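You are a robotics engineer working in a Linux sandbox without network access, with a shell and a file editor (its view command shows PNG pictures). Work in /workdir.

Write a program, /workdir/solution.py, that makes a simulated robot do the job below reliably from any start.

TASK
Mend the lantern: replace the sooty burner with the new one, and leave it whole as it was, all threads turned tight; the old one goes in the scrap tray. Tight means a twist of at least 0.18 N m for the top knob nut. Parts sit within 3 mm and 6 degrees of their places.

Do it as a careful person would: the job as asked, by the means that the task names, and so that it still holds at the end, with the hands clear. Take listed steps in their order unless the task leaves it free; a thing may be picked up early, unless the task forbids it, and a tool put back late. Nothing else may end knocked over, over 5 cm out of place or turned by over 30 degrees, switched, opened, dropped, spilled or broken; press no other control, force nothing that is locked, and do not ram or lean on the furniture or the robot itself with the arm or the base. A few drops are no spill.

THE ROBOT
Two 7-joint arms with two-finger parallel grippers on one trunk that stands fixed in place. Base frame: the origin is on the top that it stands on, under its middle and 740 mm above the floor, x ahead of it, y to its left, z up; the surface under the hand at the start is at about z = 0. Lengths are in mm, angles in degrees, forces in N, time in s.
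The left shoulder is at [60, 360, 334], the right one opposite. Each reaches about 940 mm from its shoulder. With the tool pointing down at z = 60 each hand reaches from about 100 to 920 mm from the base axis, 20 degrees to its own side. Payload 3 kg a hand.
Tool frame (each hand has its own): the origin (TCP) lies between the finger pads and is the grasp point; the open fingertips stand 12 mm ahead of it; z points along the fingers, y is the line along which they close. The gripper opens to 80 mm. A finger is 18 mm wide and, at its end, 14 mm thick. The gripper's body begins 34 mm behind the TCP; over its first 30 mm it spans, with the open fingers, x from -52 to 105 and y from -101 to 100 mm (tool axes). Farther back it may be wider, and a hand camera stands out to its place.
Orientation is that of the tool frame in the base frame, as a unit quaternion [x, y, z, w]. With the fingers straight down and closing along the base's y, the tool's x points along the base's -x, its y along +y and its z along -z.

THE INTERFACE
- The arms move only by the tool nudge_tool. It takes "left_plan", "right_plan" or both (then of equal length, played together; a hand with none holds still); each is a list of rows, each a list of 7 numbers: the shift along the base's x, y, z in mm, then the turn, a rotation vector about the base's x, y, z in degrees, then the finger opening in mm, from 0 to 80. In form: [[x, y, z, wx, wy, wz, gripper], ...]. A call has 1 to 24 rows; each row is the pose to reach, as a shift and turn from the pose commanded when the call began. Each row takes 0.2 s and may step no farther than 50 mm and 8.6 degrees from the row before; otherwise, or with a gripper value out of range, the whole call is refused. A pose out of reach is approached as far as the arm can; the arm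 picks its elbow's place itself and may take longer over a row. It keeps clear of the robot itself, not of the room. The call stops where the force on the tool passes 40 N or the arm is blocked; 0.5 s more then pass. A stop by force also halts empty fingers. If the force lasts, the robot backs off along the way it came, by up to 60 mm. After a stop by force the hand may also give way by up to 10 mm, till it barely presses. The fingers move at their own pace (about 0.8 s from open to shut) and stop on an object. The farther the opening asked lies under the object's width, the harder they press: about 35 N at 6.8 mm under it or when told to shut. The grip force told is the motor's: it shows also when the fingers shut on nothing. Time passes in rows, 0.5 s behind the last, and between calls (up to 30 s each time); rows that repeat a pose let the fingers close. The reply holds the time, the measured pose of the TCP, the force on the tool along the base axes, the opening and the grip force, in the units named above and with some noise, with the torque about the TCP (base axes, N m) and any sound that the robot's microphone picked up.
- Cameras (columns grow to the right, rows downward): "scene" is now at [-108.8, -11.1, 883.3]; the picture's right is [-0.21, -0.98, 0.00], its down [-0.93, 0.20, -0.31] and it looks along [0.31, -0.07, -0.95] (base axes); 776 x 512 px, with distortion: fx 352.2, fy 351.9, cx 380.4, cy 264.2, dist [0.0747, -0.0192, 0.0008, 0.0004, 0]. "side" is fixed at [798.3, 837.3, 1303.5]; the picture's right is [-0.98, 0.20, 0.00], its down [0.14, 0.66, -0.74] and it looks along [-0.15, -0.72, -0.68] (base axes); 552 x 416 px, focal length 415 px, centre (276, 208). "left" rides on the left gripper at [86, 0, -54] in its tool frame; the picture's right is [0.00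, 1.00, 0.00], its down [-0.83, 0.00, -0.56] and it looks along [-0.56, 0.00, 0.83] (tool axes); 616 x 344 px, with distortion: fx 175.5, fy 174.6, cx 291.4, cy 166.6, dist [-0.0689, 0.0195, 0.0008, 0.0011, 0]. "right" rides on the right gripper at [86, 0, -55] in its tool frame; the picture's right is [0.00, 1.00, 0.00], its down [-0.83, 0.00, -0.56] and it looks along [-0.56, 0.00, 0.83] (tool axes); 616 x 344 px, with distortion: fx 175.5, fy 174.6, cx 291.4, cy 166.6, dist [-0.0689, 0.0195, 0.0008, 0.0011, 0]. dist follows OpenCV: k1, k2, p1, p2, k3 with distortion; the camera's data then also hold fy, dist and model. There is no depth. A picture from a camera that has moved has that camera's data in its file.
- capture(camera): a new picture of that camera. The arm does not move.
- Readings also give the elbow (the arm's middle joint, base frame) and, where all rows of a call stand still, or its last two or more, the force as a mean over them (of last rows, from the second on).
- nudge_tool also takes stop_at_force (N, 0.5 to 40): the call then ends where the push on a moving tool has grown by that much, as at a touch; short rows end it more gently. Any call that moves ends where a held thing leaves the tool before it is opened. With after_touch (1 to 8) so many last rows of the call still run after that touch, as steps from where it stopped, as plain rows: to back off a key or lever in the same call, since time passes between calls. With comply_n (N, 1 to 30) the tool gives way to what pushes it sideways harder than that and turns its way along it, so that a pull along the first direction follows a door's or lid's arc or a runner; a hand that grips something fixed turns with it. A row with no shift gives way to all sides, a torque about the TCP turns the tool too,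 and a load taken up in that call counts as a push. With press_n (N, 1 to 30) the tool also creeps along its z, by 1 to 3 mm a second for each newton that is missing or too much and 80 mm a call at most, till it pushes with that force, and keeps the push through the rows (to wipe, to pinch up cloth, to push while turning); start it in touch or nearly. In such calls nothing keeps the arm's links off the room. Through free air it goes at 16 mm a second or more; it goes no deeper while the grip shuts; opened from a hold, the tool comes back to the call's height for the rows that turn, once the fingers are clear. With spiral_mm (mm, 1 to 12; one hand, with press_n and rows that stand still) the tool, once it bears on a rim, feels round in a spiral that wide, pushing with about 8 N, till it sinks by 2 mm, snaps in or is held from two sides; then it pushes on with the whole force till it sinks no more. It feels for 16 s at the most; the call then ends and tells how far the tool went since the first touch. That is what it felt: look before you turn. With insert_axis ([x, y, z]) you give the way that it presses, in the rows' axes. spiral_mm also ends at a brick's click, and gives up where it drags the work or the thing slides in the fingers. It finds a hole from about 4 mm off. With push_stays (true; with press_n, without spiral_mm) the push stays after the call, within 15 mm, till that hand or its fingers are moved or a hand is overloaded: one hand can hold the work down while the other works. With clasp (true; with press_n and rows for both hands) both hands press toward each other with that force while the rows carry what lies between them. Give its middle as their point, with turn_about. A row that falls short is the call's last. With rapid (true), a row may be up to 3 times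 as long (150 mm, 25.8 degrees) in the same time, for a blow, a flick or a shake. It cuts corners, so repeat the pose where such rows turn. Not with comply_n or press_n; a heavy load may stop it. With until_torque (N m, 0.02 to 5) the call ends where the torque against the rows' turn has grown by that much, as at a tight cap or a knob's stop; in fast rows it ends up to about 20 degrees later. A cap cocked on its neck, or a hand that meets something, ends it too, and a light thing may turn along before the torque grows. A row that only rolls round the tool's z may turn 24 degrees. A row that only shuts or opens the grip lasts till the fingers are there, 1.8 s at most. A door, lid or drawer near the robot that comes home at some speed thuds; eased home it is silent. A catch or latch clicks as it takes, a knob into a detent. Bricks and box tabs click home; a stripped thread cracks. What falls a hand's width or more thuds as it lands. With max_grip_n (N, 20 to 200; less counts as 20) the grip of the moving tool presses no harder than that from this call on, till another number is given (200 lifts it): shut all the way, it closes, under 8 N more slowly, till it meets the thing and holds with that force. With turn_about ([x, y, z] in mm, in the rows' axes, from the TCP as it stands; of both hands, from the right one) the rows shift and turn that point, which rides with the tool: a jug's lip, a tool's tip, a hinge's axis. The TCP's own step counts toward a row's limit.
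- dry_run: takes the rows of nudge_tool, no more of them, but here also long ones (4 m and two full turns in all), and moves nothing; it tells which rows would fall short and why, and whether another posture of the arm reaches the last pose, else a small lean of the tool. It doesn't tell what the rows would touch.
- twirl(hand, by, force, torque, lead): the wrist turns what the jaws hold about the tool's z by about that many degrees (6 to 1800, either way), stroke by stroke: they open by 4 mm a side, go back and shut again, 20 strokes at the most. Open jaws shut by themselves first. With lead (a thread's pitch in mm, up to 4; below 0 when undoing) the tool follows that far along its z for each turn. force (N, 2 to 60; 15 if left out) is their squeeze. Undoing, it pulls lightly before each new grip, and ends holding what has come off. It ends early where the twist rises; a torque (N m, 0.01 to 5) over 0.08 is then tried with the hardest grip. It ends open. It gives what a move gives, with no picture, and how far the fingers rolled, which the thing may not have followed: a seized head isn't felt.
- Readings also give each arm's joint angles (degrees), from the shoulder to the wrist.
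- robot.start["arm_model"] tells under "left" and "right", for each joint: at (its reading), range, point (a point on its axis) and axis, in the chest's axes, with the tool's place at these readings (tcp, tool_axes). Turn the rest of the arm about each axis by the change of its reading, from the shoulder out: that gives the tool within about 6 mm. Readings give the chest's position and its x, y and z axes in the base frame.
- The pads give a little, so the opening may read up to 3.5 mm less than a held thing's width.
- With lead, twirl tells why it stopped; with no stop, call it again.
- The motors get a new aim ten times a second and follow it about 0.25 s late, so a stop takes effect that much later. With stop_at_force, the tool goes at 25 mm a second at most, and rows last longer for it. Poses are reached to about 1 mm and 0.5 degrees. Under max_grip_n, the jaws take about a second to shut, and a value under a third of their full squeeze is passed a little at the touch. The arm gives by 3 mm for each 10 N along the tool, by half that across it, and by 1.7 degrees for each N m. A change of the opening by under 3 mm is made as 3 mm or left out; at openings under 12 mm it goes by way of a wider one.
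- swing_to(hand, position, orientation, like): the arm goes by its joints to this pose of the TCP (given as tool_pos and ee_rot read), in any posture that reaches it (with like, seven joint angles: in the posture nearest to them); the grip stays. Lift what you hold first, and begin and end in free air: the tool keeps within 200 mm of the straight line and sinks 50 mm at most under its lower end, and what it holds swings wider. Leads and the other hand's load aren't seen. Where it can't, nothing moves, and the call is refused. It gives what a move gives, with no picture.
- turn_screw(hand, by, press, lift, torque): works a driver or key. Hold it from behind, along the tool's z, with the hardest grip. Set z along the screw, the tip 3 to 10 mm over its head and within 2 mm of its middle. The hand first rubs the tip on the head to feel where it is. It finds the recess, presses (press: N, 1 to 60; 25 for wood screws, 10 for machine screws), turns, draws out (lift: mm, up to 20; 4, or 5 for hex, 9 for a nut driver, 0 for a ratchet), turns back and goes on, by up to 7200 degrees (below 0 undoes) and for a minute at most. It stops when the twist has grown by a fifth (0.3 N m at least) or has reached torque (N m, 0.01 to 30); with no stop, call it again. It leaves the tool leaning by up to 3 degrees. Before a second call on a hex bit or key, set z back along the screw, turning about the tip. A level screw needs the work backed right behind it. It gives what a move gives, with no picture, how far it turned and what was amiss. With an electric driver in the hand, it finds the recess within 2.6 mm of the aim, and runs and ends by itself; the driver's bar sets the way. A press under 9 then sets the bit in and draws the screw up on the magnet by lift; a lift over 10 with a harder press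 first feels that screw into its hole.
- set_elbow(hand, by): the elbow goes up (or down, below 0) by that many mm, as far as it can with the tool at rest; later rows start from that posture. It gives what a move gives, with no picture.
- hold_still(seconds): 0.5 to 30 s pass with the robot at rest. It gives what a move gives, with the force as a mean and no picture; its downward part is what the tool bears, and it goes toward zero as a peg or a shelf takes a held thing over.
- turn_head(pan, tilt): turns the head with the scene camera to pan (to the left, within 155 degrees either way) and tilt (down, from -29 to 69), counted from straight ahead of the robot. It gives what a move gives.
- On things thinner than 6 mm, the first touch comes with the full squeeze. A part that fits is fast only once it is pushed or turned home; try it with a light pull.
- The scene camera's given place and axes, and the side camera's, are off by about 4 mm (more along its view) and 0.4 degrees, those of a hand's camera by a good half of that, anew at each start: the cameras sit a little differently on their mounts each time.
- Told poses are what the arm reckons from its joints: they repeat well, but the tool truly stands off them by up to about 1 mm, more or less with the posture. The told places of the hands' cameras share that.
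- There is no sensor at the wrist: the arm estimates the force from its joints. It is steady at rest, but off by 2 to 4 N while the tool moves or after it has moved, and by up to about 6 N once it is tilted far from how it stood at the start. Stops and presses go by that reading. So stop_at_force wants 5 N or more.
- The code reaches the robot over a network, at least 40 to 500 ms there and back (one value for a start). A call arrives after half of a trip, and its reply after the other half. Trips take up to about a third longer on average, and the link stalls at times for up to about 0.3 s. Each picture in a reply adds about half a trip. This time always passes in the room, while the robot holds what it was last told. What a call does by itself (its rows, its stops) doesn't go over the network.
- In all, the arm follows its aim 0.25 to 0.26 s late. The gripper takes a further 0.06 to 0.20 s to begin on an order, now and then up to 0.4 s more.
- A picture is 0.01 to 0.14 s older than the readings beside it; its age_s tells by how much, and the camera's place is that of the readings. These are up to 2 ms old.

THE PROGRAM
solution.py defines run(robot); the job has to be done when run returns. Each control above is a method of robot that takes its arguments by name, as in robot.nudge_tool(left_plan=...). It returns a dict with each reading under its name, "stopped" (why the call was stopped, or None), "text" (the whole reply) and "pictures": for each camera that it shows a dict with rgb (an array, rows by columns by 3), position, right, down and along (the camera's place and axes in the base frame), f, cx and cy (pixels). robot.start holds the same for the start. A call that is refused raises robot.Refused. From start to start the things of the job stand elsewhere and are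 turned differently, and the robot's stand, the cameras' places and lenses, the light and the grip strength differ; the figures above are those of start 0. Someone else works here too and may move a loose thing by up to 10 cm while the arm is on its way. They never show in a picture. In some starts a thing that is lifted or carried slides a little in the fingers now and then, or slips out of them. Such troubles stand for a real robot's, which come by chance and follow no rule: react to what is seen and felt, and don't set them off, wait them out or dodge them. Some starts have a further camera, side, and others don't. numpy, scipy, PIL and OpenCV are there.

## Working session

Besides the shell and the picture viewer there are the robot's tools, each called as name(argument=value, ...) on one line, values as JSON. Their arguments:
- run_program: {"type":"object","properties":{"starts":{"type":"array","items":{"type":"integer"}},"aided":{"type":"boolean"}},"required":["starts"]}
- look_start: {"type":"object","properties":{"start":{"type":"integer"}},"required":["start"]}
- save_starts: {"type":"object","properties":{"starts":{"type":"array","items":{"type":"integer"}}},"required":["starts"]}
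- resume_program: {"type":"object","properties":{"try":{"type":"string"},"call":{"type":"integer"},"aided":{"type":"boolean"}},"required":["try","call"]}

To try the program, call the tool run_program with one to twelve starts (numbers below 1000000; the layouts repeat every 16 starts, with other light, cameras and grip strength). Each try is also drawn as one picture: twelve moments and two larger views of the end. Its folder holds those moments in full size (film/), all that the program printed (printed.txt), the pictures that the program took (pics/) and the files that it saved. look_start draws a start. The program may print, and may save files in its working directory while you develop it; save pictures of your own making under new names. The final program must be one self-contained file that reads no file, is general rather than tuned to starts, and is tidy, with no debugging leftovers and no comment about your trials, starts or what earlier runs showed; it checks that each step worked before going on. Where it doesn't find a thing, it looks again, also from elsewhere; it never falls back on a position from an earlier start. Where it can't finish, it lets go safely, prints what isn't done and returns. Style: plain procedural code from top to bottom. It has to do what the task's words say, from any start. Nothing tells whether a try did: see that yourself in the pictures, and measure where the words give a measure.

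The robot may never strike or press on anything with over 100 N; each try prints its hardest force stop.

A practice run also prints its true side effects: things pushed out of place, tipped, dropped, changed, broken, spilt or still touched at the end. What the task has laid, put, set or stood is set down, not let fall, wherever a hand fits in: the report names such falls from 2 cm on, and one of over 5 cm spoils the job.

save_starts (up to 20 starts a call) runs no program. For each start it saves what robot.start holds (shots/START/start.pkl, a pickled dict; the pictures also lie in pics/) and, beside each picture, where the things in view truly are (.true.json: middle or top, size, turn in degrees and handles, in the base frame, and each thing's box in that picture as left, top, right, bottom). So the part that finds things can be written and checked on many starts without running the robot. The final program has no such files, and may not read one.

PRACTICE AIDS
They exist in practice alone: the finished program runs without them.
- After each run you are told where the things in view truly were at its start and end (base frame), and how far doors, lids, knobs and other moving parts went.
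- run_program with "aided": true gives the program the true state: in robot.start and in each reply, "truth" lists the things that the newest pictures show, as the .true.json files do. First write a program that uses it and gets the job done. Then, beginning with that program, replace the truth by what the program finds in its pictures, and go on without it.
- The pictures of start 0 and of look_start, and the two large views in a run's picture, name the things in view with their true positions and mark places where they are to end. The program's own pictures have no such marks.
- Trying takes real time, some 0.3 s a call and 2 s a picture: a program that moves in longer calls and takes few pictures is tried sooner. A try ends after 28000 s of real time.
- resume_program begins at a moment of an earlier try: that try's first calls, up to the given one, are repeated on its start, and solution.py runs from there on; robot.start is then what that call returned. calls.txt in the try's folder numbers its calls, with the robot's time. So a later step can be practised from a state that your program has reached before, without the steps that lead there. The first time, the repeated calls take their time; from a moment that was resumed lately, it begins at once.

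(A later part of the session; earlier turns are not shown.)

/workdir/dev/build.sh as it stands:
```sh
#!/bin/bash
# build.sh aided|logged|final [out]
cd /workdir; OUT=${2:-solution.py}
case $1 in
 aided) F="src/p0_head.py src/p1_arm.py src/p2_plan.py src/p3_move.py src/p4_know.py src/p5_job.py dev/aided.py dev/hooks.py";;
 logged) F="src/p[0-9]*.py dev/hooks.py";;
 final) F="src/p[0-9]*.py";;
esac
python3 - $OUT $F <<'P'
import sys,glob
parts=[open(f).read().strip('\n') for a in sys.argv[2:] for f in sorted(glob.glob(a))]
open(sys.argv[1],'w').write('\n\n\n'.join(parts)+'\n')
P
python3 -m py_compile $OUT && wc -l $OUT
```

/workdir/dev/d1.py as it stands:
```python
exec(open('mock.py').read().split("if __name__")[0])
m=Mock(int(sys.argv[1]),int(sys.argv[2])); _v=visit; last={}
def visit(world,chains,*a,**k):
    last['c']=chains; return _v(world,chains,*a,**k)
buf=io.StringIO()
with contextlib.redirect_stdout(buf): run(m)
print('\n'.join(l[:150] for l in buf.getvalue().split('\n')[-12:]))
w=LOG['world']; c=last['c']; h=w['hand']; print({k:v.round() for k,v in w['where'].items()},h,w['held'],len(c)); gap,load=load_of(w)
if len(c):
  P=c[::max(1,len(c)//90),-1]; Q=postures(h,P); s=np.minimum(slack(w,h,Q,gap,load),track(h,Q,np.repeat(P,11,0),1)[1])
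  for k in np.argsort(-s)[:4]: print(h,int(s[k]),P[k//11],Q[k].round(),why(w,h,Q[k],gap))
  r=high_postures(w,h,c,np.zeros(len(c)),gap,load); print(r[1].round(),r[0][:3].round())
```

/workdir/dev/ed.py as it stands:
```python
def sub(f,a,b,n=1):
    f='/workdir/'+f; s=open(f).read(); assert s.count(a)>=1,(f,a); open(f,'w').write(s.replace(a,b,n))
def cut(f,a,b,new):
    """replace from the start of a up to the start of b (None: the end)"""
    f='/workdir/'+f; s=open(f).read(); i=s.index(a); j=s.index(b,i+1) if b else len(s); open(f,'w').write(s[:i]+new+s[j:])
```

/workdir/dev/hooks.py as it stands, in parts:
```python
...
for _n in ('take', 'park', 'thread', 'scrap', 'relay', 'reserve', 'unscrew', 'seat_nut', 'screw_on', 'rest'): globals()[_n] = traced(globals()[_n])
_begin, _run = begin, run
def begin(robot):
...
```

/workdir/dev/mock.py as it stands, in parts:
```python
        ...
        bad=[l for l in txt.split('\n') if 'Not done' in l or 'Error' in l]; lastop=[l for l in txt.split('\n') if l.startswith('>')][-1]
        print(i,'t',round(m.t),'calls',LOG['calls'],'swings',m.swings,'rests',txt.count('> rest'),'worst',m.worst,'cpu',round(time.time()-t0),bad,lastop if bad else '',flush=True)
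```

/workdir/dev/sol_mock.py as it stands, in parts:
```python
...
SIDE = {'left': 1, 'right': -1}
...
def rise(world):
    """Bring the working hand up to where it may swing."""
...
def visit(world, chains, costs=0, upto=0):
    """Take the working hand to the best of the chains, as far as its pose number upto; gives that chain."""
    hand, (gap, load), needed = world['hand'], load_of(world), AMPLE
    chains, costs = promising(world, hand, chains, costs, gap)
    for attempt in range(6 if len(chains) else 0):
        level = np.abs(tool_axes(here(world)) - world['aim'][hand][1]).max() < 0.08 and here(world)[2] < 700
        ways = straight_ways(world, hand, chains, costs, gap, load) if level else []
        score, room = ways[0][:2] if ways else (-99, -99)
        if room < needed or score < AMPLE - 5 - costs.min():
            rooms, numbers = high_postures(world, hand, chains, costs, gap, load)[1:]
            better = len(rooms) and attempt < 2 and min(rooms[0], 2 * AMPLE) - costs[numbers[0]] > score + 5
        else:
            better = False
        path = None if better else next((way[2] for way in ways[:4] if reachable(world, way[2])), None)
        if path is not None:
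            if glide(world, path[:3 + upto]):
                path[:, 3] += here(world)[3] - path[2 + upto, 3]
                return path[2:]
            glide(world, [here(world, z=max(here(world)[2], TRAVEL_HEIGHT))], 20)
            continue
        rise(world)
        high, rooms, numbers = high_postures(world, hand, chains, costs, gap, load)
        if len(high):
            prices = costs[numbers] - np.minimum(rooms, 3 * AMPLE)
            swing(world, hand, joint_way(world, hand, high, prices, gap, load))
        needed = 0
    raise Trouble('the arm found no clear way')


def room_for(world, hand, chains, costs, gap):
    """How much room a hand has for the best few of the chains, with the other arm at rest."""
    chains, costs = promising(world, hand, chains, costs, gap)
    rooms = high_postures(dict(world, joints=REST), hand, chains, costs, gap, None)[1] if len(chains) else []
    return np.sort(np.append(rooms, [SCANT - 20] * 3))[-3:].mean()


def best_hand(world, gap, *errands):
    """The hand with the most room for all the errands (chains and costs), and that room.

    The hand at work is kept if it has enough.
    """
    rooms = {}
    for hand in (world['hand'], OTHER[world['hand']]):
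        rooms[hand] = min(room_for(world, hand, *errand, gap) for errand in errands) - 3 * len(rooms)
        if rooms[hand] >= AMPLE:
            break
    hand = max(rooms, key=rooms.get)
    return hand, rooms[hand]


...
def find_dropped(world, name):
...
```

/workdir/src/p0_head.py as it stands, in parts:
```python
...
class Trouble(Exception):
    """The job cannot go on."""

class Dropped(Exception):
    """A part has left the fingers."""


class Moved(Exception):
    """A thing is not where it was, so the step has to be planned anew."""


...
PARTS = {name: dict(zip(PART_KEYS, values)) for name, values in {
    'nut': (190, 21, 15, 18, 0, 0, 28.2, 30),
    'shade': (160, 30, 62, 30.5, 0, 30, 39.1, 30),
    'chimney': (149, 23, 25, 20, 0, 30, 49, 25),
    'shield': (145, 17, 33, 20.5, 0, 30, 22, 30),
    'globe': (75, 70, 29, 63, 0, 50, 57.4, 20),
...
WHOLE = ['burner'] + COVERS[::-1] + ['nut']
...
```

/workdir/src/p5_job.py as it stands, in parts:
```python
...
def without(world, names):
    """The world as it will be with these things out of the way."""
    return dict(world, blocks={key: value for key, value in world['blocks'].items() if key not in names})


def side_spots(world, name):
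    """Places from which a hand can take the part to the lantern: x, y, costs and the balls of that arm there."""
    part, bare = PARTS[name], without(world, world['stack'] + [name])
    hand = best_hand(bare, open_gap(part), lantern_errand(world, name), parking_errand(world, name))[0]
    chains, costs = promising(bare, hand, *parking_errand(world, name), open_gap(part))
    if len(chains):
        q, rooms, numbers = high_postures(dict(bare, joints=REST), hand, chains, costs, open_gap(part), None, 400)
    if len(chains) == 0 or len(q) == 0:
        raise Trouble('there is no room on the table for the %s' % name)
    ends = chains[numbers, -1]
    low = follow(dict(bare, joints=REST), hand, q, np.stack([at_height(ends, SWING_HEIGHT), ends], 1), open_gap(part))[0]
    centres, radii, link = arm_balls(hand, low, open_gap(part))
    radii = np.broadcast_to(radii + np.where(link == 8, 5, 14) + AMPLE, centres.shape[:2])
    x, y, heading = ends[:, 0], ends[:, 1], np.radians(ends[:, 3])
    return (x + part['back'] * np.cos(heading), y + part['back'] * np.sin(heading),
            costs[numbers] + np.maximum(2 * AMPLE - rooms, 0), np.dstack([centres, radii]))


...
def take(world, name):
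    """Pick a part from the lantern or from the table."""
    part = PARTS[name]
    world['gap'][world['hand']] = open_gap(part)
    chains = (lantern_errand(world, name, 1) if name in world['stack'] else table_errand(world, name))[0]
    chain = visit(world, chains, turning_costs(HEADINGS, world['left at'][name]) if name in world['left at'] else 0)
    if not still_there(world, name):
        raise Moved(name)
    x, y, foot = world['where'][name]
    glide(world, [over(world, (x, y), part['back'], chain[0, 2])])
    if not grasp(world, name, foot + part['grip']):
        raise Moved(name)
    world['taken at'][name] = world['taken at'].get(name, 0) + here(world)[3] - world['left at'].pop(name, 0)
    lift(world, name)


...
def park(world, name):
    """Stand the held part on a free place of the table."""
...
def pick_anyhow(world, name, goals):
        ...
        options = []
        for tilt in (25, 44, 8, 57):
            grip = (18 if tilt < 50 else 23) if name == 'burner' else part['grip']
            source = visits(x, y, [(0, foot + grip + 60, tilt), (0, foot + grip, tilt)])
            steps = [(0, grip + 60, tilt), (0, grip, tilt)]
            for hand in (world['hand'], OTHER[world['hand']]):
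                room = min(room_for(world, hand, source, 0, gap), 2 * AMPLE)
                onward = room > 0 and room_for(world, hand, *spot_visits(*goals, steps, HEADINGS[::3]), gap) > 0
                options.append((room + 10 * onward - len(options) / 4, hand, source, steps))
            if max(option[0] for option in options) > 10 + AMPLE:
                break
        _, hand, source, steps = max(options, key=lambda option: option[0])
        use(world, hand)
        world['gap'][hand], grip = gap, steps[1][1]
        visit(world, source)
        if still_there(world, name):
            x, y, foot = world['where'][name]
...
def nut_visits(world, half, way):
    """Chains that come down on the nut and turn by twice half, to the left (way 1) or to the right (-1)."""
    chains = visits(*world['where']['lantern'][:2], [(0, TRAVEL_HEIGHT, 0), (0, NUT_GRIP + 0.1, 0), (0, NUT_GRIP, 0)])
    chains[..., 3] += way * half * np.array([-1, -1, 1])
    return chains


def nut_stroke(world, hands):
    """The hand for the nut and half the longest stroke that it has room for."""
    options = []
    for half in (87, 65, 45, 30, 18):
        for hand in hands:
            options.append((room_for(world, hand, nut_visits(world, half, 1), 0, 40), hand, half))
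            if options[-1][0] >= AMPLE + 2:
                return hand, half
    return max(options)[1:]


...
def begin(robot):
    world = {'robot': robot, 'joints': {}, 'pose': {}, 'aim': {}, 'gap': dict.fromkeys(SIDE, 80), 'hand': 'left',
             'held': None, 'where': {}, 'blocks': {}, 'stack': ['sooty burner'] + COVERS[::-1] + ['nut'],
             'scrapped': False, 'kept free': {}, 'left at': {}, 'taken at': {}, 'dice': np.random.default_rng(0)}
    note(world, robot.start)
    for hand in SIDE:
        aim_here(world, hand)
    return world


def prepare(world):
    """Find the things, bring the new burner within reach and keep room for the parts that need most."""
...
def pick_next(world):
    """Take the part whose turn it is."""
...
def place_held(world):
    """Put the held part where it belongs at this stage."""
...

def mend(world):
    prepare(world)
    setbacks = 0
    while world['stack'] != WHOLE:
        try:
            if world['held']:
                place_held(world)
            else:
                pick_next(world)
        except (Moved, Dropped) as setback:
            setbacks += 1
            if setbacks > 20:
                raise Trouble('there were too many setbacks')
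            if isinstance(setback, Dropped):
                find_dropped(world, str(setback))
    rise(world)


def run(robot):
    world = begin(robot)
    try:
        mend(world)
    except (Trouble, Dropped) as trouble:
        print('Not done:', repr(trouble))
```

```bash
cd /workdir/dev; OMP_NUM_THREADS=1 python3 d1.py 5 0 | tail -12; sed -n 372,392p /tmp/mock5.txt | cut -c1-120
```

```text
  #388 t682 captu l n0 [ 200. -240.   73.] h-165 t25 g52.2 F[0 0 0] Tz0.00 q[ 95  39 -26 107  55  53  49]  
> take nut
  #389 t685 nudge l n7 [ 200. -240.  330.] h-165 t25 g52.2 F[0 0 0] Tz0.00 q[102  16 -35 102  36  72  69]  
Not done: Trouble('the arm found no clear way')
cpu 41

{'lantern': array([  81., -149.,    0.]), 'sooty burner': array([  81., -149.,   75.]), 'mantle': array([  81., -149.,   99.]), 'globe': array([  81., -149.,   75.]), 'shield': array([  81., -149.,  145.]), 'chimney': array([  81., -149.,  149.]), 'shade': array([  81., -149.,  160.]), 'nut': array([ 200., -240.,    0.]), 'tray': array([209., 228.,   4.]), 'leaflet': array([ 370., -116.,    0.]), 'burner': array([  81., -149.,   75.])} left None 72
left -17 [ 200. -240.   18.  170.    0.] [ 17.  81.  70. 104. -85.  69. 108.] shade5:-18 q7:6 other8-0:19
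left -17 [ 200. -240.   18. -170.    0.] [ 17.  81.  70. 104. -85.  69. 128.] shade5:-18 q7:-14 other8-0:8
left -17 [ 200. -240.   18.  175.    0.] [ 17.  81.  70. 104. -85.  69. 113.] shade5:-18 q7:1 other8-0:24
left -17 [ 200. -240.   18. -175.    0.] [ 17.  81.  70. 104. -85.  69. 123.] shade5:-18 q7:-9 other8-0:15
[] []
> relay nut
  #349 t610 nudge r n3 [  81. -149.  330.] h-90 t30 g52.2 F[0 0 0] Tz0.00 q[-29  70 129 151 -27 112  43]  
  #350 t614 swing r n0 [ 260. -380.  330.] h120 t57 g52.2 F[0 0 0] Tz0.00 q[-141   75  114  155   -7   99   79]  
  #352 t616 nudge r n7 [ 260. -380.   78.] h120 t57 g52.2 F[0 0 0] Tz0.00 q[-124   65   67  158  -40   72   64]  
  #353 t617 captu r n0 [ 260. -380.   78.] h120 t57 g52.2 F[0 0 0] Tz0.00 q[-124   65   67  158  -40   72   64]  
  #354 t618 nudge r n2 [ 260. -380.   42.] h120 t57 g52.2 F[0 0 0] Tz0.00 q[-119   67   60  155  -44   69   63]  
  #355 t620 nudge r n5 [ 260. -380.   18.] h120 t57 g52.2 F[0 0 0] Tz0.00 q[-116   68   55  153  -47   67   63]  
  #356 t621 nudge r n1 [ 260. -380.   18.] h120 t57 g28.2 F[0 0 0] Tz0.00 q[-116   68   55  153  -47   67   63]  
  #357 t622 nudge r n3 [ 260. -380.   58.] h120 t57 g28.2 F[0 0 0] Tz0.00 q[-121   66   63  157  -42   70   63]  
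  #359 t626 nudge r n12 [ 280. -400.   78.] h120 t57 g28.2 F[0 0 0] Tz0.00 q[-121   64   68  153  -36   73   61]  
  #360 t627 nudge r n2 [ 280. -400.   28.] h120 t57 g28.2 F[0 0 0] Tz0.00 q[-114   67   58  150  -42   69   60]  
  #361 t629 nudge r n11 [ 280. -400.   18.] h120 t57 g28.2 F[0 0 0] Tz0.00 q[-113   67   57  149  -43   68   60]  
  #362 t630 nudge r n1 [ 280. -400.   18.] h120 t57 g52.2 F[0 0 0] Tz0.00 q[-113   67   57  149  -43   68   60]  
  #363 t632 nudge r n3 [ 280. -400.   73.] h120 t57 g52.2 F[0 0 0] Tz0.00 q[-120   64   67  153  -37   72   61]  
  #364 t632 captu r n0 [ 280. -400.   73.] h120 t57 g52.2 F[0 0 0] Tz0.00 q[-120   64   67  153  -37   72   61]  
> rest right
  #365 t634 nudge r n7 [ 280. -400.  330.] h120 t57 g52.2 F[0 0 0] Tz0.00 q[-140   68  113  151   -6   99   73]  
  #366 t638 swing r n0 [ 466.1 -518.4  430.8] h134 t35 g52.2 F[0 0 0] Tz0.00 q[-124   42  106  114    4   94   29]  
  #367 t641 swing r n0 [ 601.6 -627.4  706. ] h167 t-37 g52.2 F[0 0 0] Tz0.00 q[-118   27  106   81    2   68    4]  
  #368 t645 swing r n0 [ 520.2 -547.6 1072.1] h174 t-94 g52.2 F[0 0 0] Tz0.00 q[-112   12  107   48    0   42  -20]  
  #369 t648 swing l n0 [361.6 -69.6 983.8] h140 t-62 g73.0 F[0 0 0] Tz0.00 q[-15   1  71  45   1  66  39]  
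```

```bash
cd /workdir; cat > /tmp/e.py <<'P'
import sys; sys.path.insert(0,'/workdir/dev')
from ed import *
J='src/p5_job.py'
sub('src/p0_head.py','''class Dropped(Exception):
    """A part has left the fingers."""


class Moved(Exception):
    """A thing is not where it was, so the step has to be planned anew."""
''','''class Missed(Exception):
    """A step did not work, or a thing was not where it had been: the step has to be planned anew."""


class Dropped(Missed):
    """A part has left the fingers."""


class Blocked(Missed):
    """The working arm has no clear way."""
''')
s=open('/workdir/'+J).read().replace('raise Moved','raise Missed'); open('/workdir/'+J,'w').write(s)
sub('src/p3_move.py',"raise Trouble('the arm found no clear way')","raise Blocked('the %s arm found no clear way' % hand)")
sub('src/p3_move.py',"for errand in errands) - 3 * len(rooms)","for errand in errands) - 3 * len(rooms) - world['doubt'][hand]")
sub(J,"    part, bare = PARTS[name], without(world, world['stack'] + [name])","    part, bare = PARTS[name], without(world, [name] + (world['stack'] if 'sooty burner' in world['stack'] else []))")
sub(J,"'scrapped': False,","'scrapped': False, 'doubt': dict.fromkeys(SIDE, 0),")
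sub(J,"options.append((room_for(world, hand, nut_visits(world, half, 1), 0, 40), hand, half))","options.append((room_for(world, hand, nut_visits(world, half, 1), 0, 40) - world['doubt'][hand], hand, half))")
sub(J,"options.append((room + 10 * onward - len(options) / 4, hand, source, steps))","options.append((room + 10 * onward - len(options) / 4 - world['doubt'][hand] / 2, hand, source, steps))")
cut(J,'def mend','def run','''def next_step(world):
    """Pick or place a part.  A part that the arm cannot bring to its place is put down, for the other hand to try."""
    name = world['held']
    try:
        if name is None:
            pick_next(world)
        elif world['stuck']:
            world['stuck'] = False
            park(world, name)
        else:
            place_held(world)
            world['doubt'] = dict.fromkeys(SIDE, 0)
    except Blocked:
        world['doubt'][world['hand']] += 12
        world['stuck'] = world['held'] is not None
        raise


def mend(world):
    prepare(world)
    setbacks = 0
    while world['stack'] != WHOLE:
        try:
            next_step(world)
        except Missed as setback:
            setbacks += 1
            if setbacks > 20:
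                raise Trouble('there were too many setbacks')
            if isinstance(setback, Dropped):
                find_dropped(world, str(setback))
    rise(world)


''')
sub(J,"'scrapped': False,","'scrapped': False, 'stuck': False,")
sub(J,"except (Trouble, Dropped) as","except (Trouble, Missed) as")
sub('dev/hooks.py',"_begin, _run =","""_next = next_step
def next_step(world):
    try: _next(world)
    except Missed as m: print('SETBACK', repr(m)); raise
_begin, _run =""")
sub('dev/mock.py',"'cpu',round","'setbacks',txt.count('SETBACK'),'cpu',round")
P
python3 /tmp/e.py && dev/build.sh aided dev/sol_mock.py && cd dev && (OMP_NUM_THREADS=1 python3 mock.py 0 5 8 9 10 11 & OMP_NUM_THREADS=1 python3 mock.py 0 12 13 14 15 4; wait)
```

```text
1261 dev/sol_mock.py
12 t 668 calls 381 swings 34 rests 5 worst (3, 'q4:3', 20) setbacks 0 cpu 28 [] 
5 t 756 calls 421 swings 56 rests 9 worst (-8, 'other5-2:-8', 379) setbacks 0 cpu 36 [] 
13 t 653 calls 373 swings 32 rests 6 worst (4, 'room4:4', 191) setbacks 0 cpu 28 [] 
8 t 658 calls 386 swings 25 rests 3 worst (0, 'q4:0', 189) setbacks 0 cpu 27 [] 
14 t 694 calls 390 swings 39 rests 5 worst (3, 'mast5z462r22:3', 351) setbacks 0 cpu 32 [] 
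9 t 625 calls 369 swings 25 rests 3 worst (7, 'room4:7', 182) setbacks 0 cpu 26 [] 
10 t 815 calls 494 swings 45 rests 5 worst (-3, 'q4:-3', 240) setbacks 0 cpu 31 [] 
15 t 717 calls 405 swings 52 rests 3 worst (3, 'q4:3', 15) setbacks 0 cpu 38 [] 
11 t 587 calls 352 swings 14 rests 2 worst (1, 'q2:1', 69) setbacks 0 cpu 27 [] 
4 t 782 calls 428 swings 58 rests 7 worst (-16, 'mast5z359r22:-16', 302) setbacks 0 cpu 41 [] 
```

```bash
cd /workdir; dev/build.sh aided
```

```text
1261 solution.py
```

run_program(starts=[0,3,4,5,6,8,9,10,12,14], aided=true)

```text
start 0: the program ran to its end; ended at 889 s after 507 calls; force stops 0; side effects: lp nut is still touched; picture: runs/024_start0/film.png
truly, at the start (base frame, mm): hire lantern tank middle [92.0, -191.0, 99.0], turned -157.0 degrees; burner middle [127.0, -545.0, 18.0], turned -15.0 degrees; lantern shade middle [93.0, -190.0, 175.0], turned -157.0 degrees; top knob nut middle [93.0, -190.0, 200.0], turned -157.0 degrees; sooty burner middle [93.0, -190.0, 87.0], turned -157.0 degrees; scrap tray top [184.0, 220.0, 4.0], turned -54.0 degrees; teal t-shirt middle [571.0, -566.0, 37.0], its own corners (two of the hem, then the upper outer ends) [[492.0, -570.0, 6.0], [564.0, -562.0, 6.0], [620.0, -664.0, 6.0], [516.0, -489.0, 6.0]], the middle of its top edge [655.0, -588.0, 10.0], 21% lying open; washing basket middle [568.0, -575.0, 40.0], turned -90.0 degrees; lantern leaflet middle [328.0, -175.0, 133.0], turned -98.0 degrees; spare part stand middle [171.0, -493.0, 11.0], turned -103.0 degrees
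truly, at the end (base frame, mm): hire lantern tank middle [93.0, -192.0, 99.0], turned -154.0 degrees; burner middle [93.0, -192.0, 87.0], turned 136.0 degrees; lantern shade middle [93.0, -191.0, 175.0], turned -154.0 degrees; top knob nut middle [93.0, -191.0, 200.0], turned -25.0 degrees; sooty burner middle [188.0, 219.0, 16.0], turned 103.0 degrees; scrap tray top [184.0, 220.0, 4.0], turned -54.0 degrees; lantern leaflet middle [328.0, -175.0, 133.0], turned -98.0 degrees; spare part stand middle [171.0, -493.0, 11.0], turned -103.0 degrees
ess_n': 20} 
  #504 t885 nudge l n5 [  91.9 -191.   205.9] h100 t-0 g39.8 F[ 0 -2  1] Tz0.15 q[ 48  13  39 125 -12  45  16]  
  #505 t886 nudge l n1 [  92.5 -191.   208.1] h100 t-0 g39.8 F[ 0 -2  0] Tz0.16 q[ 48  13  39 125 -12  45  15]  
  #506 t889 nudge l n10 [  93.2 -190.8  205.8] h87 t-0 g28.2 F[0 3 0] Tz0.16 q[ 47  13  41 126 -13  44   3] {'press_n': 20, 'until_torque': 0.3} ['stopped in row 5 (left hand): the torque grew by the amount asked; the commanded pose is now the measured one']
  #507 nudge_tool REFUSED row 3 steps farther than a row can; nothing moved
Traceback (most recent call last):
  File "solution.py", line 1258, in run
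    try: _run(Logged(robot))
         ~~~~^^^^^^^^^^^^^^^
  File "solution.py", line 1138, in run
    mend(world)
    ~~~~^^^^^^^
  File "solution.py", line 1125, in mend
    next_step(world)
    ~~~~~~~~~^^^^^^^
  File "solution.py", line 1251, in next_step
    try: _next(world)
         ~~~~~^^^^^^^
  File "solution.py", line 1112, in next_step
    place_held(world)
    ~~~~~~~~~~^^^^^^^
  File "solution.py", line 1097, in place_held
    screw_on(world, nut_stroke(world, [world['hand']])[1])
    ~~~~~~~~^^^^^^^^^^^^^^^^^^^^^^^^^^^^^^^^^^^^^^^^^^^^^^
  File "solution.py", line 1246, in g
    print('>', f.__name__, *[x for x in a if isinstance(x, (str, int))]); return f(world, *a, **k)
                                                                                 ~^^^^^^^^^^^^^^^^
  File "solution.py", line 1041, in screw_on
    start = go_back(world, start, NUT_GRIP + max(0, 6 - PITCH * turned / 360), half, -1)
  File "solution.py", line 946, in go_back
    nudge(world, np.vstack([held, rows_to(world, np.vstack([eased, between(eased, start, 45, 22)]))]))
    ~~~~~^^^^^^^^^^^^^^^^^^^^^^^^^^^^^^^^^^^^^^^^^^^^^^^^^^^^^^^^^^^^^^^^^^^^^^^^^^^^^^^^^^^^^^^^^^^^^
  File "solution.py", line 378, in nudge
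    return note(world, world['robot'].nudge_tool(**{world['hand'] + '_plan': np.array(rows, float).tolist()}, **options))
                       ~~~~~~~~~~~~~~~~~~~~~~~~~^^^^^^^^^^^^^^^^^^^^^^^^^^^^^^^^^^^^^^^^^^^^^^^^^^^^^^^^^^^^^^^^^^^^^^^^
  File "solution.py", line 1221, in call
    try: r = getattr(self.robot, name)(**kw)
             ~~~~~~~~~~~~~~~~~~~~~~~~~^^^^^^
Refused: row 3 steps farther than a row can; nothing moved
cpu 32

start 3: the program ran to its end; ended at 757 s after 376 calls; force stops 0; side effects: lp nut is still touched; picture: runs/024_start3/film.png
truly, at the start (base frame, mm): hire lantern tank middle [105.0, -157.0, 99.0], turned -67.0 degrees; burner middle [219.0, -375.0, 21.0], turned 61.0 degrees; lantern shade middle [105.0, -156.0, 175.0], turned -67.0 degrees; top knob nut middle [105.0, -156.0, 200.0], turned -67.0 degrees; scrap tray top [244.0, 222.0, 4.0], turned -79.0 degrees; teal t-shirt middle [621.0, -516.0, 37.0], its own corners (two of the hem, then the upper outer ends) [[542.0, -520.0, 6.0], [614.0, -512.0, 6.0], [670.0, -614.0, 6.0], [566.0, -439.0, 6.0]], the middle of its top edge [705.0, -538.0, 10.0], 21% lying open; lantern leaflet middle [459.0, -136.0, 133.0], turned -86.0 degrees; washing basket middle [618.0, -525.0, 40.0], turned -90.0 degrees; spare part stand middle [212.0, -427.0, 11.0], turned -73.0 degrees
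truly, at the end (base frame, mm): hire lantern tank middle [106.0, -157.0, 99.0], turned -67.0 degrees; lantern shade middle [105.0, -156.0, 175.0], turned -67.0 degrees; top knob nut middle [106.0, -156.0, 200.0], turned 79.0 degrees; sooty burner middle [253.0, 211.0, 16.0], turned -106.0 degrees; scrap tray top [244.0, 222.0, 4.0], turned -79.0 degrees; spare part stand middle [212.0, -427.0, 11.0], turned -73.0 degrees; lantern leaflet middle [459.0, -136.0, 133.0], turned -86.0 degrees; scrap tray middle [244.0, 222.0, 15.0], turned -79.0 degrees
rque': 0.3} ['stopped in row 18 (left hand): the torque grew by the amount asked; the commanded pose is now the measured one']
  #374 t753 nudge l n8 [ 104.9 -156.2  208.2] h177 t-0 g40.0 F[0 2 0] Tz0.04 q[ 53   6  32 132  -5  43  86]  
  #375 t756 nudge l n23 [ 105.5 -156.2  205.6] h161 t-0 g27.9 F[0 3 1] Tz-0.01 q[ 51   6  34 133  -5  42  70] {'press_n': 20, 'until_torque': 0.3} ['stopped in row 4 (left hand): the torque grew by the amount asked; the commanded pose is now the measured one']
  #376 nudge_tool REFUSED row 3 steps farther than a row can; nothing moved
Traceback (most recent call last):
  File "solution.py", line 1258, in run
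    try: _run(Logged(robot))
         ~~~~^^^^^^^^^^^^^^^
  File "solution.py", line 1138, in run
    mend(world)
    ~~~~^^^^^^^
  File "solution.py", line 1125, in mend
    next_step(world)
    ~~~~~~~~~^^^^^^^
  File "solution.py", line 1251, in next_step
    try: _next(world)
         ~~~~~^^^^^^^
  File "solution.py", line 1112, in next_step
    place_held(world)
    ~~~~~~~~~~^^^^^^^
  File "solution.py", line 1097, in place_held
    screw_on(world, nut_stroke(world, [world['hand']])[1])
    ~~~~~~~~^^^^^^^^^^^^^^^^^^^^^^^^^^^^^^^^^^^^^^^^^^^^^^
  File "solution.py", line 1246, in g
    print('>', f.__name__, *[x for x in a if isinstance(x, (str, int))]); return f(world, *a, **k)
                                                                                 ~^^^^^^^^^^^^^^^^
  File "solution.py", line 1041, in screw_on
    start = go_back(world, start, NUT_GRIP + max(0, 6 - PITCH * turned / 360), half, -1)
  File "solution.py", line 946, in go_back
    nudge(world, np.vstack([held, rows_to(world, np.vstack([eased, between(eased, start, 45, 22)]))]))
    ~~~~~^^^^^^^^^^^^^^^^^^^^^^^^^^^^^^^^^^^^^^^^^^^^^^^^^^^^^^^^^^^^^^^^^^^^^^^^^^^^^^^^^^^^^^^^^^^^^
  File "solution.py", line 378, in nudge
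    return note(world, world['robot'].nudge_tool(**{world['hand'] + '_plan': np.array(rows, float).tolist()}, **options))
                       ~~~~~~~~~~~~~~~~~~~~~~~~~^^^^^^^^^^^^^^^^^^^^^^^^^^^^^^^^^^^^^^^^^^^^^^^^^^^^^^^^^^^^^^^^^^^^^^^^
  File "solution.py", line 1221, in call
    try: r = getattr(self.robot, name)(**kw)
             ~~~~~~~~~~~~~~~~~~~~~~~~~^^^^^^
Refused: row 3 steps farther than a row can; nothing moved
cpu 25

start 4: the program ran to its end; ended at 223 s after 109 calls; force stops 0; side effects: lp shade is still touched; picture: runs/024_start4/film.png
truly, at the start (base frame, mm): hire lantern tank middle [83.0, -134.0, 99.0], turned -77.0 degrees; burner middle [247.0, -391.0, 21.0], turned 113.0 degrees; lantern shade middle [83.0, -133.0, 175.0], turned -77.0 degrees; top knob nut middle [83.0, -133.0, 200.0], turned -77.0 degrees; scrap tray top [230.0, 352.0, 4.0], turned -126.0 degrees; lantern leaflet middle [345.0, -25.0, 133.0], turned -86.0 degrees; teal t-shirt middle [621.0, -416.0, 37.0], its own corners (two of the hem, then the upper outer ends) [[542.0, -420.0, 6.0], [614.0, -412.0, 6.0], [670.0, -514.0, 6.0], [566.0, -339.0, 6.0]], the middle of its top edge [705.0, -438.0, 10.0], 21% lying open; washing basket middle [618.0, -425.0, 40.0], turned -90.0 degrees
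truly, at the end (base frame, mm): hire lantern tank middle [84.0, -132.0, 99.0], turned -74.0 degrees; burner middle [361.0, 303.0, 12.0], turned -161.0 degrees; lantern shade middle [84.0, -132.0, 229.0], turned -73.0 degrees; top knob nut middle [179.0, 20.0, 11.0], turned 61.0 degrees; scrap tray top [230.0, 352.0, 4.0], turned -126.0 degrees; lantern leaflet middle [345.0, -25.0, 133.0], turned -86.0 degrees; spare part stand middle [238.0, -350.0, 11.0], turned -76.0 degrees
g28.0 F[1 0 2] Tz-0.10 q[ -28   83   72  152 -103   75   96]  
  #98 t209 nudge l n11 [180.1  19.9  17.9] h150 t-0 g28.0 F[1 1 3] Tz-0.04 q[ -27   83   71  152 -104   75   96]  ['touch']
  #99 t210 nudge l n1 [180.1  19.9  17.9] h150 t-0 g52.0 F[1 1 2] Tz-0.05 q[ -27   83   70  152 -104   75   96]  
  #100 t211 nudge l n3 [179.5  20.6  72.4] h150 t-0 g52.0 F[1 1 2] Tz-0.20 q[-30  81  80 155 -96  78  95]  
> take shade
  #103 t215 nudge l n10 [  82.6 -133.9  245.3] h150 t30 g63.0 F[ 2 -1  4] Tz0.03 q[  5  81  97 118 -49  90  94]  
  #105 t216 nudge l n1 [  83.3 -131.8  245.4] h150 t30 g63.0 F[ 2 -1  3] Tz0.04 q[  4  81  97 118 -49  90  94]  
  #106 t217 nudge l n1 [  83.6 -132.2  218.2] h150 t30 g63.0 F[ 2 -1  3] Tz0.06 q[  4  78  93 119 -48  86  92]  
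  #107 t219 nudge l n6 [  83.2 -132.2  190.1] h150 t30 g63.0 F[ 0 -3  3] Tz0.01 q[  4  79  90 120 -50  83  91]  
  #108 t222 nudge l n1 [  83.2 -132.4  191.1] h150 t30 g39.5 F[ 1 -1  6] Tz0.00 q[  4  79  90 120 -50  83  90]  
  #109 t223 nudge l n4 [  83.3 -131.5  245.5] h150 t30 g39.5 F[1 0 3] Tz-0.25 q[  4  77  96 118 -46  87  92]  
> park shade
SETBACK Blocked('the left arm found no clear way')
> park shade
SETBACK Blocked('the left arm found no clear way')
> park shade
SETBACK Blocked('the left arm found no clear way')
> park shade
SETBACK Blocked('the left arm found no clear way')
> park shade
SETBACK Blocked('the left arm found no clear way')
> park shade
SETBACK Blocked('the left arm found no clear way')
> park shade
SETBACK Blocked('the left arm found no clear way')
> park shade
SETBACK Blocked('the left arm found no clear way')
> park shade
SETBACK Blocked('the left arm found no clear way')
> park shade
SETBACK Blocked('the left arm found no clear way')
> park shade
SETBACK Blocked('the left arm found no clear way')
> park shade
SETBACK Blocked('the left arm found no clear way')
> park shade
SETBACK Blocked('the left arm found no clear way')
> park shade
SETBACK Blocked('the left arm found no clear way')
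> park shade
SETBACK Blocked('the left arm found no clear way')
> park shade
SETBACK Blocked('the left arm found no clear way')
> park shade
SETBACK Blocked('the left arm found no clear way')
> park shade
SETBACK Blocked('the left arm found no clear way')
> park shade
SETBACK Blocked('the left arm found no clear way')
> park shade
SETBACK Blocked('the left arm found no clear way')
> park shade
SETBACK Blocked('the left arm found no clear way')
Not done: Trouble('there were too many setbacks')
cpu 16

start 5: the program ran to its end; ended at 766 s after 403 calls; force stops 0; side effects: lp nut is still touched; picture: runs/024_start5/film.png
truly, at the start (base frame, mm): hire lantern tank middle [81.0, -149.0, 99.0], turned -59.0 degrees; burner middle [245.0, -383.0, 21.0], turned -30.0 degrees; gauze mantle middle [80.0, -148.0, 117.0], turned -59.0 degrees; lantern globe middle [80.0, -148.0, 110.0], turned -59.0 degrees; heat shield middle [80.0, -148.0, 153.0], turned -59.0 degrees; slotted chimney middle [80.0, -148.0, 160.0], turned -59.0 degrees; lantern shade middle [80.0, -148.0, 175.0], turned -59.0 degrees; top knob nut middle [80.0, -148.0, 200.0], turned -59.0 degrees; sooty burner middle [80.0, -148.0, 87.0], turned -59.0 degrees; scrap tray top [209.0, 228.0, 4.0], turned -110.0 degrees; lantern leaflet middle [370.0, -116.0, 133.0], turned -77.0 degrees; teal t-shirt middle [621.0, -516.0, 37.0], its own corners (two of the hem, then the upper outer ends) [[542.0, -520.0, 6.0], [614.0, -512.0, 6.0], [670.0, -614.0, 6.0], [566.0, -439.0, 6.0]], the middle of its top edge [705.0, -538.0, 10.0], 21% lying open
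truly, at the end (base frame, mm): hire lantern tank middle [82.0, -153.0, 99.0], turned -88.0 degrees; gauze mantle middle [82.0, -151.0, 117.0], turned -89.0 degrees; lantern globe middle [80.0, -151.0, 110.0], turned -88.0 degrees; heat shield middle [81.0, -152.0, 153.0], turned -89.0 degrees; slotted chimney middle [81.0, -152.0, 160.0], turned -63.0 degrees; lantern shade middle [81.0, -152.0, 175.0], turned -73.0 degrees; top knob nut middle [82.0, -152.0, 200.0], turned -27.0 degrees; sooty burner middle [221.0, 237.0, 16.0], turned -55.0 degrees; scrap tray top [209.0, 228.0, 4.0], turned -110.0 degrees; lantern leaflet middle [370.0, -116.0, 133.0], turned -77.0 degrees; spare part stand middle [240.0, -420.0, 11.0], turned -86.0 degrees; scrap tray middle [209.0, 228.0, 15.0], turned -110.0 degrees
-> [  81. -152.  161.] tilt 0 yaw -64.0
      TRUTH top knob nut [  84. -148.  202.] -> [  82. -152.  200.] tilt 0 yaw -20.0
  #401 t764 nudge l n8 [  82.3 -153.   208.1] h92 t0 g39.8 F[-2 -1  1] Tz0.08 q[  9  24  80 132 -33  49  23]  
  #402 t766 nudge l n23 [  81.5 -153.5  205.6] h77 t-0 g27.9 F[-1  0  2] Tz0.05 q[  8  28  81 131 -37  50  10] {'press_n': 20, 'until_torque': 0.3} ['stopped in row 4 (left hand): the torque grew by the amount asked; the commanded pose is now the measured one']
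  #403 nudge_tool REFUSED row 3 steps farther than a row can; nothing moved
Traceback (most recent call last):
  File "solution.py", line 1258, in run
    try: _run(Logged(robot))
         ~~~~^^^^^^^^^^^^^^^
  File "solution.py", line 1138, in run
    mend(world)
    ~~~~^^^^^^^
  File "solution.py", line 1125, in mend
    next_step(world)
    ~~~~~~~~~^^^^^^^
  File "solution.py", line 1251, in next_step
    try: _next(world)
         ~~~~~^^^^^^^
  File "solution.py", line 1112, in next_step
    place_held(world)
    ~~~~~~~~~~^^^^^^^
  File "solution.py", line 1097, in place_held
    screw_on(world, nut_stroke(world, [world['hand']])[1])
    ~~~~~~~~^^^^^^^^^^^^^^^^^^^^^^^^^^^^^^^^^^^^^^^^^^^^^^
  File "solution.py", line 1246, in g
    print('>', f.__name__, *[x for x in a if isinstance(x, (str, int))]); return f(world, *a, **k)
                                                                                 ~^^^^^^^^^^^^^^^^
  File "solution.py", line 1041, in screw_on
    start = go_back(world, start, NUT_GRIP + max(0, 6 - PITCH * turned / 360), half, -1)
  File "solution.py", line 946, in go_back
    nudge(world, np.vstack([held, rows_to(world, np.vstack([eased, between(eased, start, 45, 22)]))]))
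    ~~~~~^^^^^^^^^^^^^^^^^^^^^^^^^^^^^^^^^^^^^^^^^^^^^^^^^^^^^^^^^^^^^^^^^^^^^^^^^^^^^^^^^^^^^^^^^^^^^
  File "solution.py", line 378, in nudge
    return note(world, world['robot'].nudge_tool(**{world['hand'] + '_plan': np.array(rows, float).tolist()}, **options))
                       ~~~~~~~~~~~~~~~~~~~~~~~~~^^^^^^^^^^^^^^^^^^^^^^^^^^^^^^^^^^^^^^^^^^^^^^^^^^^^^^^^^^^^^^^^^^^^^^^^
  File "solution.py", line 1221, in call
    try: r = getattr(self.robot, name)(**kw)
             ~~~~~~~~~~~~~~~~~~~~~~~~~^^^^^^
Refused: row 3 steps farther than a row can; nothing moved
cpu 29

start 6: the program ran to its end; ended at 708 s after 438 calls; force stops 0; side effects: lp nut is still touched; picture: runs/024_start6/film.png
truly, at the start (base frame, mm): hire lantern tank middle [82.0, -199.0, 99.0], turned -91.0 degrees; burner middle [248.0, -355.0, 21.0], turned 147.0 degrees; gauze mantle middle [82.0, -198.0, 117.0], turned -91.0 degrees; lantern globe middle [82.0, -198.0, 110.0], turned -91.0 degrees; lantern shade middle [82.0, -198.0, 175.0], turned -91.0 degrees; top knob nut middle [82.0, -198.0, 200.0], turned -91.0 degrees; sooty burner middle [82.0, -198.0, 87.0], turned -91.0 degrees; scrap tray top [257.0, 272.0, 4.0], turned -104.0 degrees; lantern leaflet middle [409.0, -74.0, 133.0], turned -99.0 degrees; teal t-shirt middle [621.0, -466.0, 37.0], its own corners (two of the hem, then the upper outer ends) [[542.0, -470.0, 6.0], [614.0, -462.0, 6.0], [670.0, -564.0, 6.0], [566.0, -389.0, 6.0]], the middle of its top edge [705.0, -488.0, 10.0], 21% lying open; washing basket middle [618.0, -475.0, 40.0], turned -90.0 degrees
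truly, at the end (base frame, mm): hire lantern tank middle [83.0, -201.0, 99.0], turned -88.0 degrees; burner middle [83.0, -201.0, 87.0], turned -109.0 degrees; gauze mantle middle [84.0, -201.0, 117.0], turned -95.0 degrees; lantern globe middle [82.0, -200.0, 110.0], turned -88.0 degrees; lantern shade middle [83.0, -201.0, 175.0], turned -87.0 degrees; top knob nut middle [83.0, -201.0, 206.0], turned 18.0 degrees; sooty burner middle [261.0, 271.0, 16.0], turned -130.0 degrees; scrap tray top [257.0, 272.0, 4.0], turned -104.0 degrees; spare part stand middle [213.0, -399.0, 11.0], turned -85.0 degrees; lantern leaflet middle [409.0, -74.0, 133.0], turned -99.0 degrees
0.09 q[ 40  14  49 123 -14  48   5]  
  #434 t702 nudge l n1 [  87.3 -198.1  224.6] h88 t-0 g27.6 F[-1 -1  0] Tz0.07 q[ 40  14  48 123 -14  48   5]  
  #435 t704 nudge l n8 [  87.3 -198.1  220.1] h88 t-0 g27.6 F[0 0 1] Tz0.14 q[ 40  15  48 123 -14  48   5]  ['touch']
  #436 t706 nudge l n6 [  83.2 -199.2  218.1] h88 t0 g27.6 F[1 1 3] Tz0.14 q[ 41  15  48 123 -16  48   6]  
  #437 t708 nudge l n3 [  83.7 -199.5  218. ] h52 t0 g27.6 F[4 3 8] Tz0.07 q[ 36  17  53 123 -19  48 -27] {'press_n': 8} 
  #438 nudge_tool REFUSED row 3 steps farther than a row can; nothing moved
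Traceback (most recent call last):
  File "solution.py", line 1258, in run
    try: _run(Logged(robot))
         ~~~~^^^^^^^^^^^^^^^
  File "solution.py", line 1138, in run
    mend(world)
    ~~~~^^^^^^^
  File "solution.py", line 1125, in mend
    next_step(world)
    ~~~~~~~~~^^^^^^^
  File "solution.py", line 1251, in next_step
    try: _next(world)
         ~~~~~^^^^^^^
  File "solution.py", line 1112, in next_step
    place_held(world)
    ~~~~~~~~~~^^^^^^^
  File "solution.py", line 1097, in place_held
    screw_on(world, nut_stroke(world, [world['hand']])[1])
    ~~~~~~~~^^^^^^^^^^^^^^^^^^^^^^^^^^^^^^^^^^^^^^^^^^^^^^
  File "solution.py", line 1246, in g
    print('>', f.__name__, *[x for x in a if isinstance(x, (str, int))]); return f(world, *a, **k)
                                                                                 ~^^^^^^^^^^^^^^^^
  File "solution.py", line 1041, in screw_on
    start = go_back(world, start, NUT_GRIP + max(0, 6 - PITCH * turned / 360), half, -1)
  File "solution.py", line 946, in go_back
    nudge(world, np.vstack([held, rows_to(world, np.vstack([eased, between(eased, start, 45, 22)]))]))
    ~~~~~^^^^^^^^^^^^^^^^^^^^^^^^^^^^^^^^^^^^^^^^^^^^^^^^^^^^^^^^^^^^^^^^^^^^^^^^^^^^^^^^^^^^^^^^^^^^^
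  File "solution.py", line 378, in nudge
    return note(world, world['robot'].nudge_tool(**{world['hand'] + '_plan': np.array(rows, float).tolist()}, **options))
                       ~~~~~~~~~~~~~~~~~~~~~~~~~^^^^^^^^^^^^^^^^^^^^^^^^^^^^^^^^^^^^^^^^^^^^^^^^^^^^^^^^^^^^^^^^^^^^^^^^
  File "solution.py", line 1221, in call
    try: r = getattr(self.robot, name)(**kw)
             ~~~~~~~~~~~~~~~~~~~~~~~~~^^^^^^
Refused: row 3 steps farther than a row can; nothing moved
cpu 27

start 8: the program ran to its end; ended at 630 s after 393 calls; force stops 0; side effects: lp nut is still touched; picture: runs/024_start8/film.png
truly, at the start (base frame, mm): hire lantern tank middle [21.0, -146.0, 99.0], turned -104.0 degrees; burner middle [238.0, -306.0, 21.0], turned -25.0 degrees; gauze mantle middle [22.0, -145.0, 117.0], turned -104.0 degrees; lantern shade middle [22.0, -145.0, 175.0], turned -104.0 degrees; top knob nut middle [22.0, -145.0, 200.0], turned -104.0 degrees; sooty burner middle [22.0, -145.0, 87.0], turned -104.0 degrees; scrap tray top [244.0, 356.0, 4.0], turned -110.0 degrees; lantern leaflet middle [424.0, -21.0, 133.0], turned -97.0 degrees; spare part stand middle [241.0, -347.0, 11.0], turned -99.0 degrees
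truly, at the end (base frame, mm): hire lantern tank middle [24.0, -147.0, 99.0], turned -101.0 degrees; burner middle [24.0, -147.0, 87.0], turned 21.0 degrees; gauze mantle middle [24.0, -146.0, 117.0], turned -102.0 degrees; lantern shade middle [25.0, -147.0, 175.0], turned -92.0 degrees; top knob nut middle [24.0, -147.0, 200.0], turned 66.0 degrees; sooty burner middle [251.0, 356.0, 16.0], turned -99.0 degrees; scrap tray top [244.0, 356.0, 4.0], turned -110.0 degrees; spare part stand middle [241.0, -347.0, 11.0], turned -99.0 degrees; lantern leaflet middle [424.0, -21.0, 133.0], turned -97.0 degrees
  84  56]  
  #390 t626 nudge l n3 [  24.  -145.9  226.4] h97 t0 g39.8 F[-2  0 -3] Tz0.01 q[ 12  69  97 128 -69  83  56]  
  #391 t627 nudge l n4 [  23.7 -146.4  208.4] h97 t0 g39.8 F[-3  0 -2] Tz-0.12 q[ 12  70  95 128 -71  82  57]  
  #392 t630 nudge l n23 [  24.  -146.8  205.6] h80 t-0 g27.9 F[-3  0 -1] Tz-0.14 q[ 12  70  94 128 -72  81  40] {'press_n': 20, 'until_torque': 0.3} ['stopped in row 4 (left hand): the torque grew by the amount asked; the commanded pose is now the measured one']
  #393 nudge_tool REFUSED row 3 steps farther than a row can; nothing moved
Traceback (most recent call last):
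  File "solution.py", line 1258, in run
    try: _run(Logged(robot))
         ~~~~^^^^^^^^^^^^^^^
  File "solution.py", line 1138, in run
    mend(world)
    ~~~~^^^^^^^
  File "solution.py", line 1125, in mend
    next_step(world)
    ~~~~~~~~~^^^^^^^
  File "solution.py", line 1251, in next_step
    try: _next(world)
         ~~~~~^^^^^^^
  File "solution.py", line 1112, in next_step
    place_held(world)
    ~~~~~~~~~~^^^^^^^
  File "solution.py", line 1097, in place_held
    screw_on(world, nut_stroke(world, [world['hand']])[1])
    ~~~~~~~~^^^^^^^^^^^^^^^^^^^^^^^^^^^^^^^^^^^^^^^^^^^^^^
  File "solution.py", line 1246, in g
    print('>', f.__name__, *[x for x in a if isinstance(x, (str, int))]); return f(world, *a, **k)
                                                                                 ~^^^^^^^^^^^^^^^^
  File "solution.py", line 1041, in screw_on
    start = go_back(world, start, NUT_GRIP + max(0, 6 - PITCH * turned / 360), half, -1)
  File "solution.py", line 946, in go_back
    nudge(world, np.vstack([held, rows_to(world, np.vstack([eased, between(eased, start, 45, 22)]))]))
    ~~~~~^^^^^^^^^^^^^^^^^^^^^^^^^^^^^^^^^^^^^^^^^^^^^^^^^^^^^^^^^^^^^^^^^^^^^^^^^^^^^^^^^^^^^^^^^^^^^
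  File "solution.py", line 378, in nudge
    return note(world, world['robot'].nudge_tool(**{world['hand'] + '_plan': np.array(rows, float).tolist()}, **options))
                       ~~~~~~~~~~~~~~~~~~~~~~~~~^^^^^^^^^^^^^^^^^^^^^^^^^^^^^^^^^^^^^^^^^^^^^^^^^^^^^^^^^^^^^^^^^^^^^^^^
  File "solution.py", line 1221, in call
    try: r = getattr(self.robot, name)(**kw)
             ~~~~~~~~~~~~~~~~~~~~~~~~~^^^^^^
Refused: row 3 steps farther than a row can; nothing moved
cpu 24

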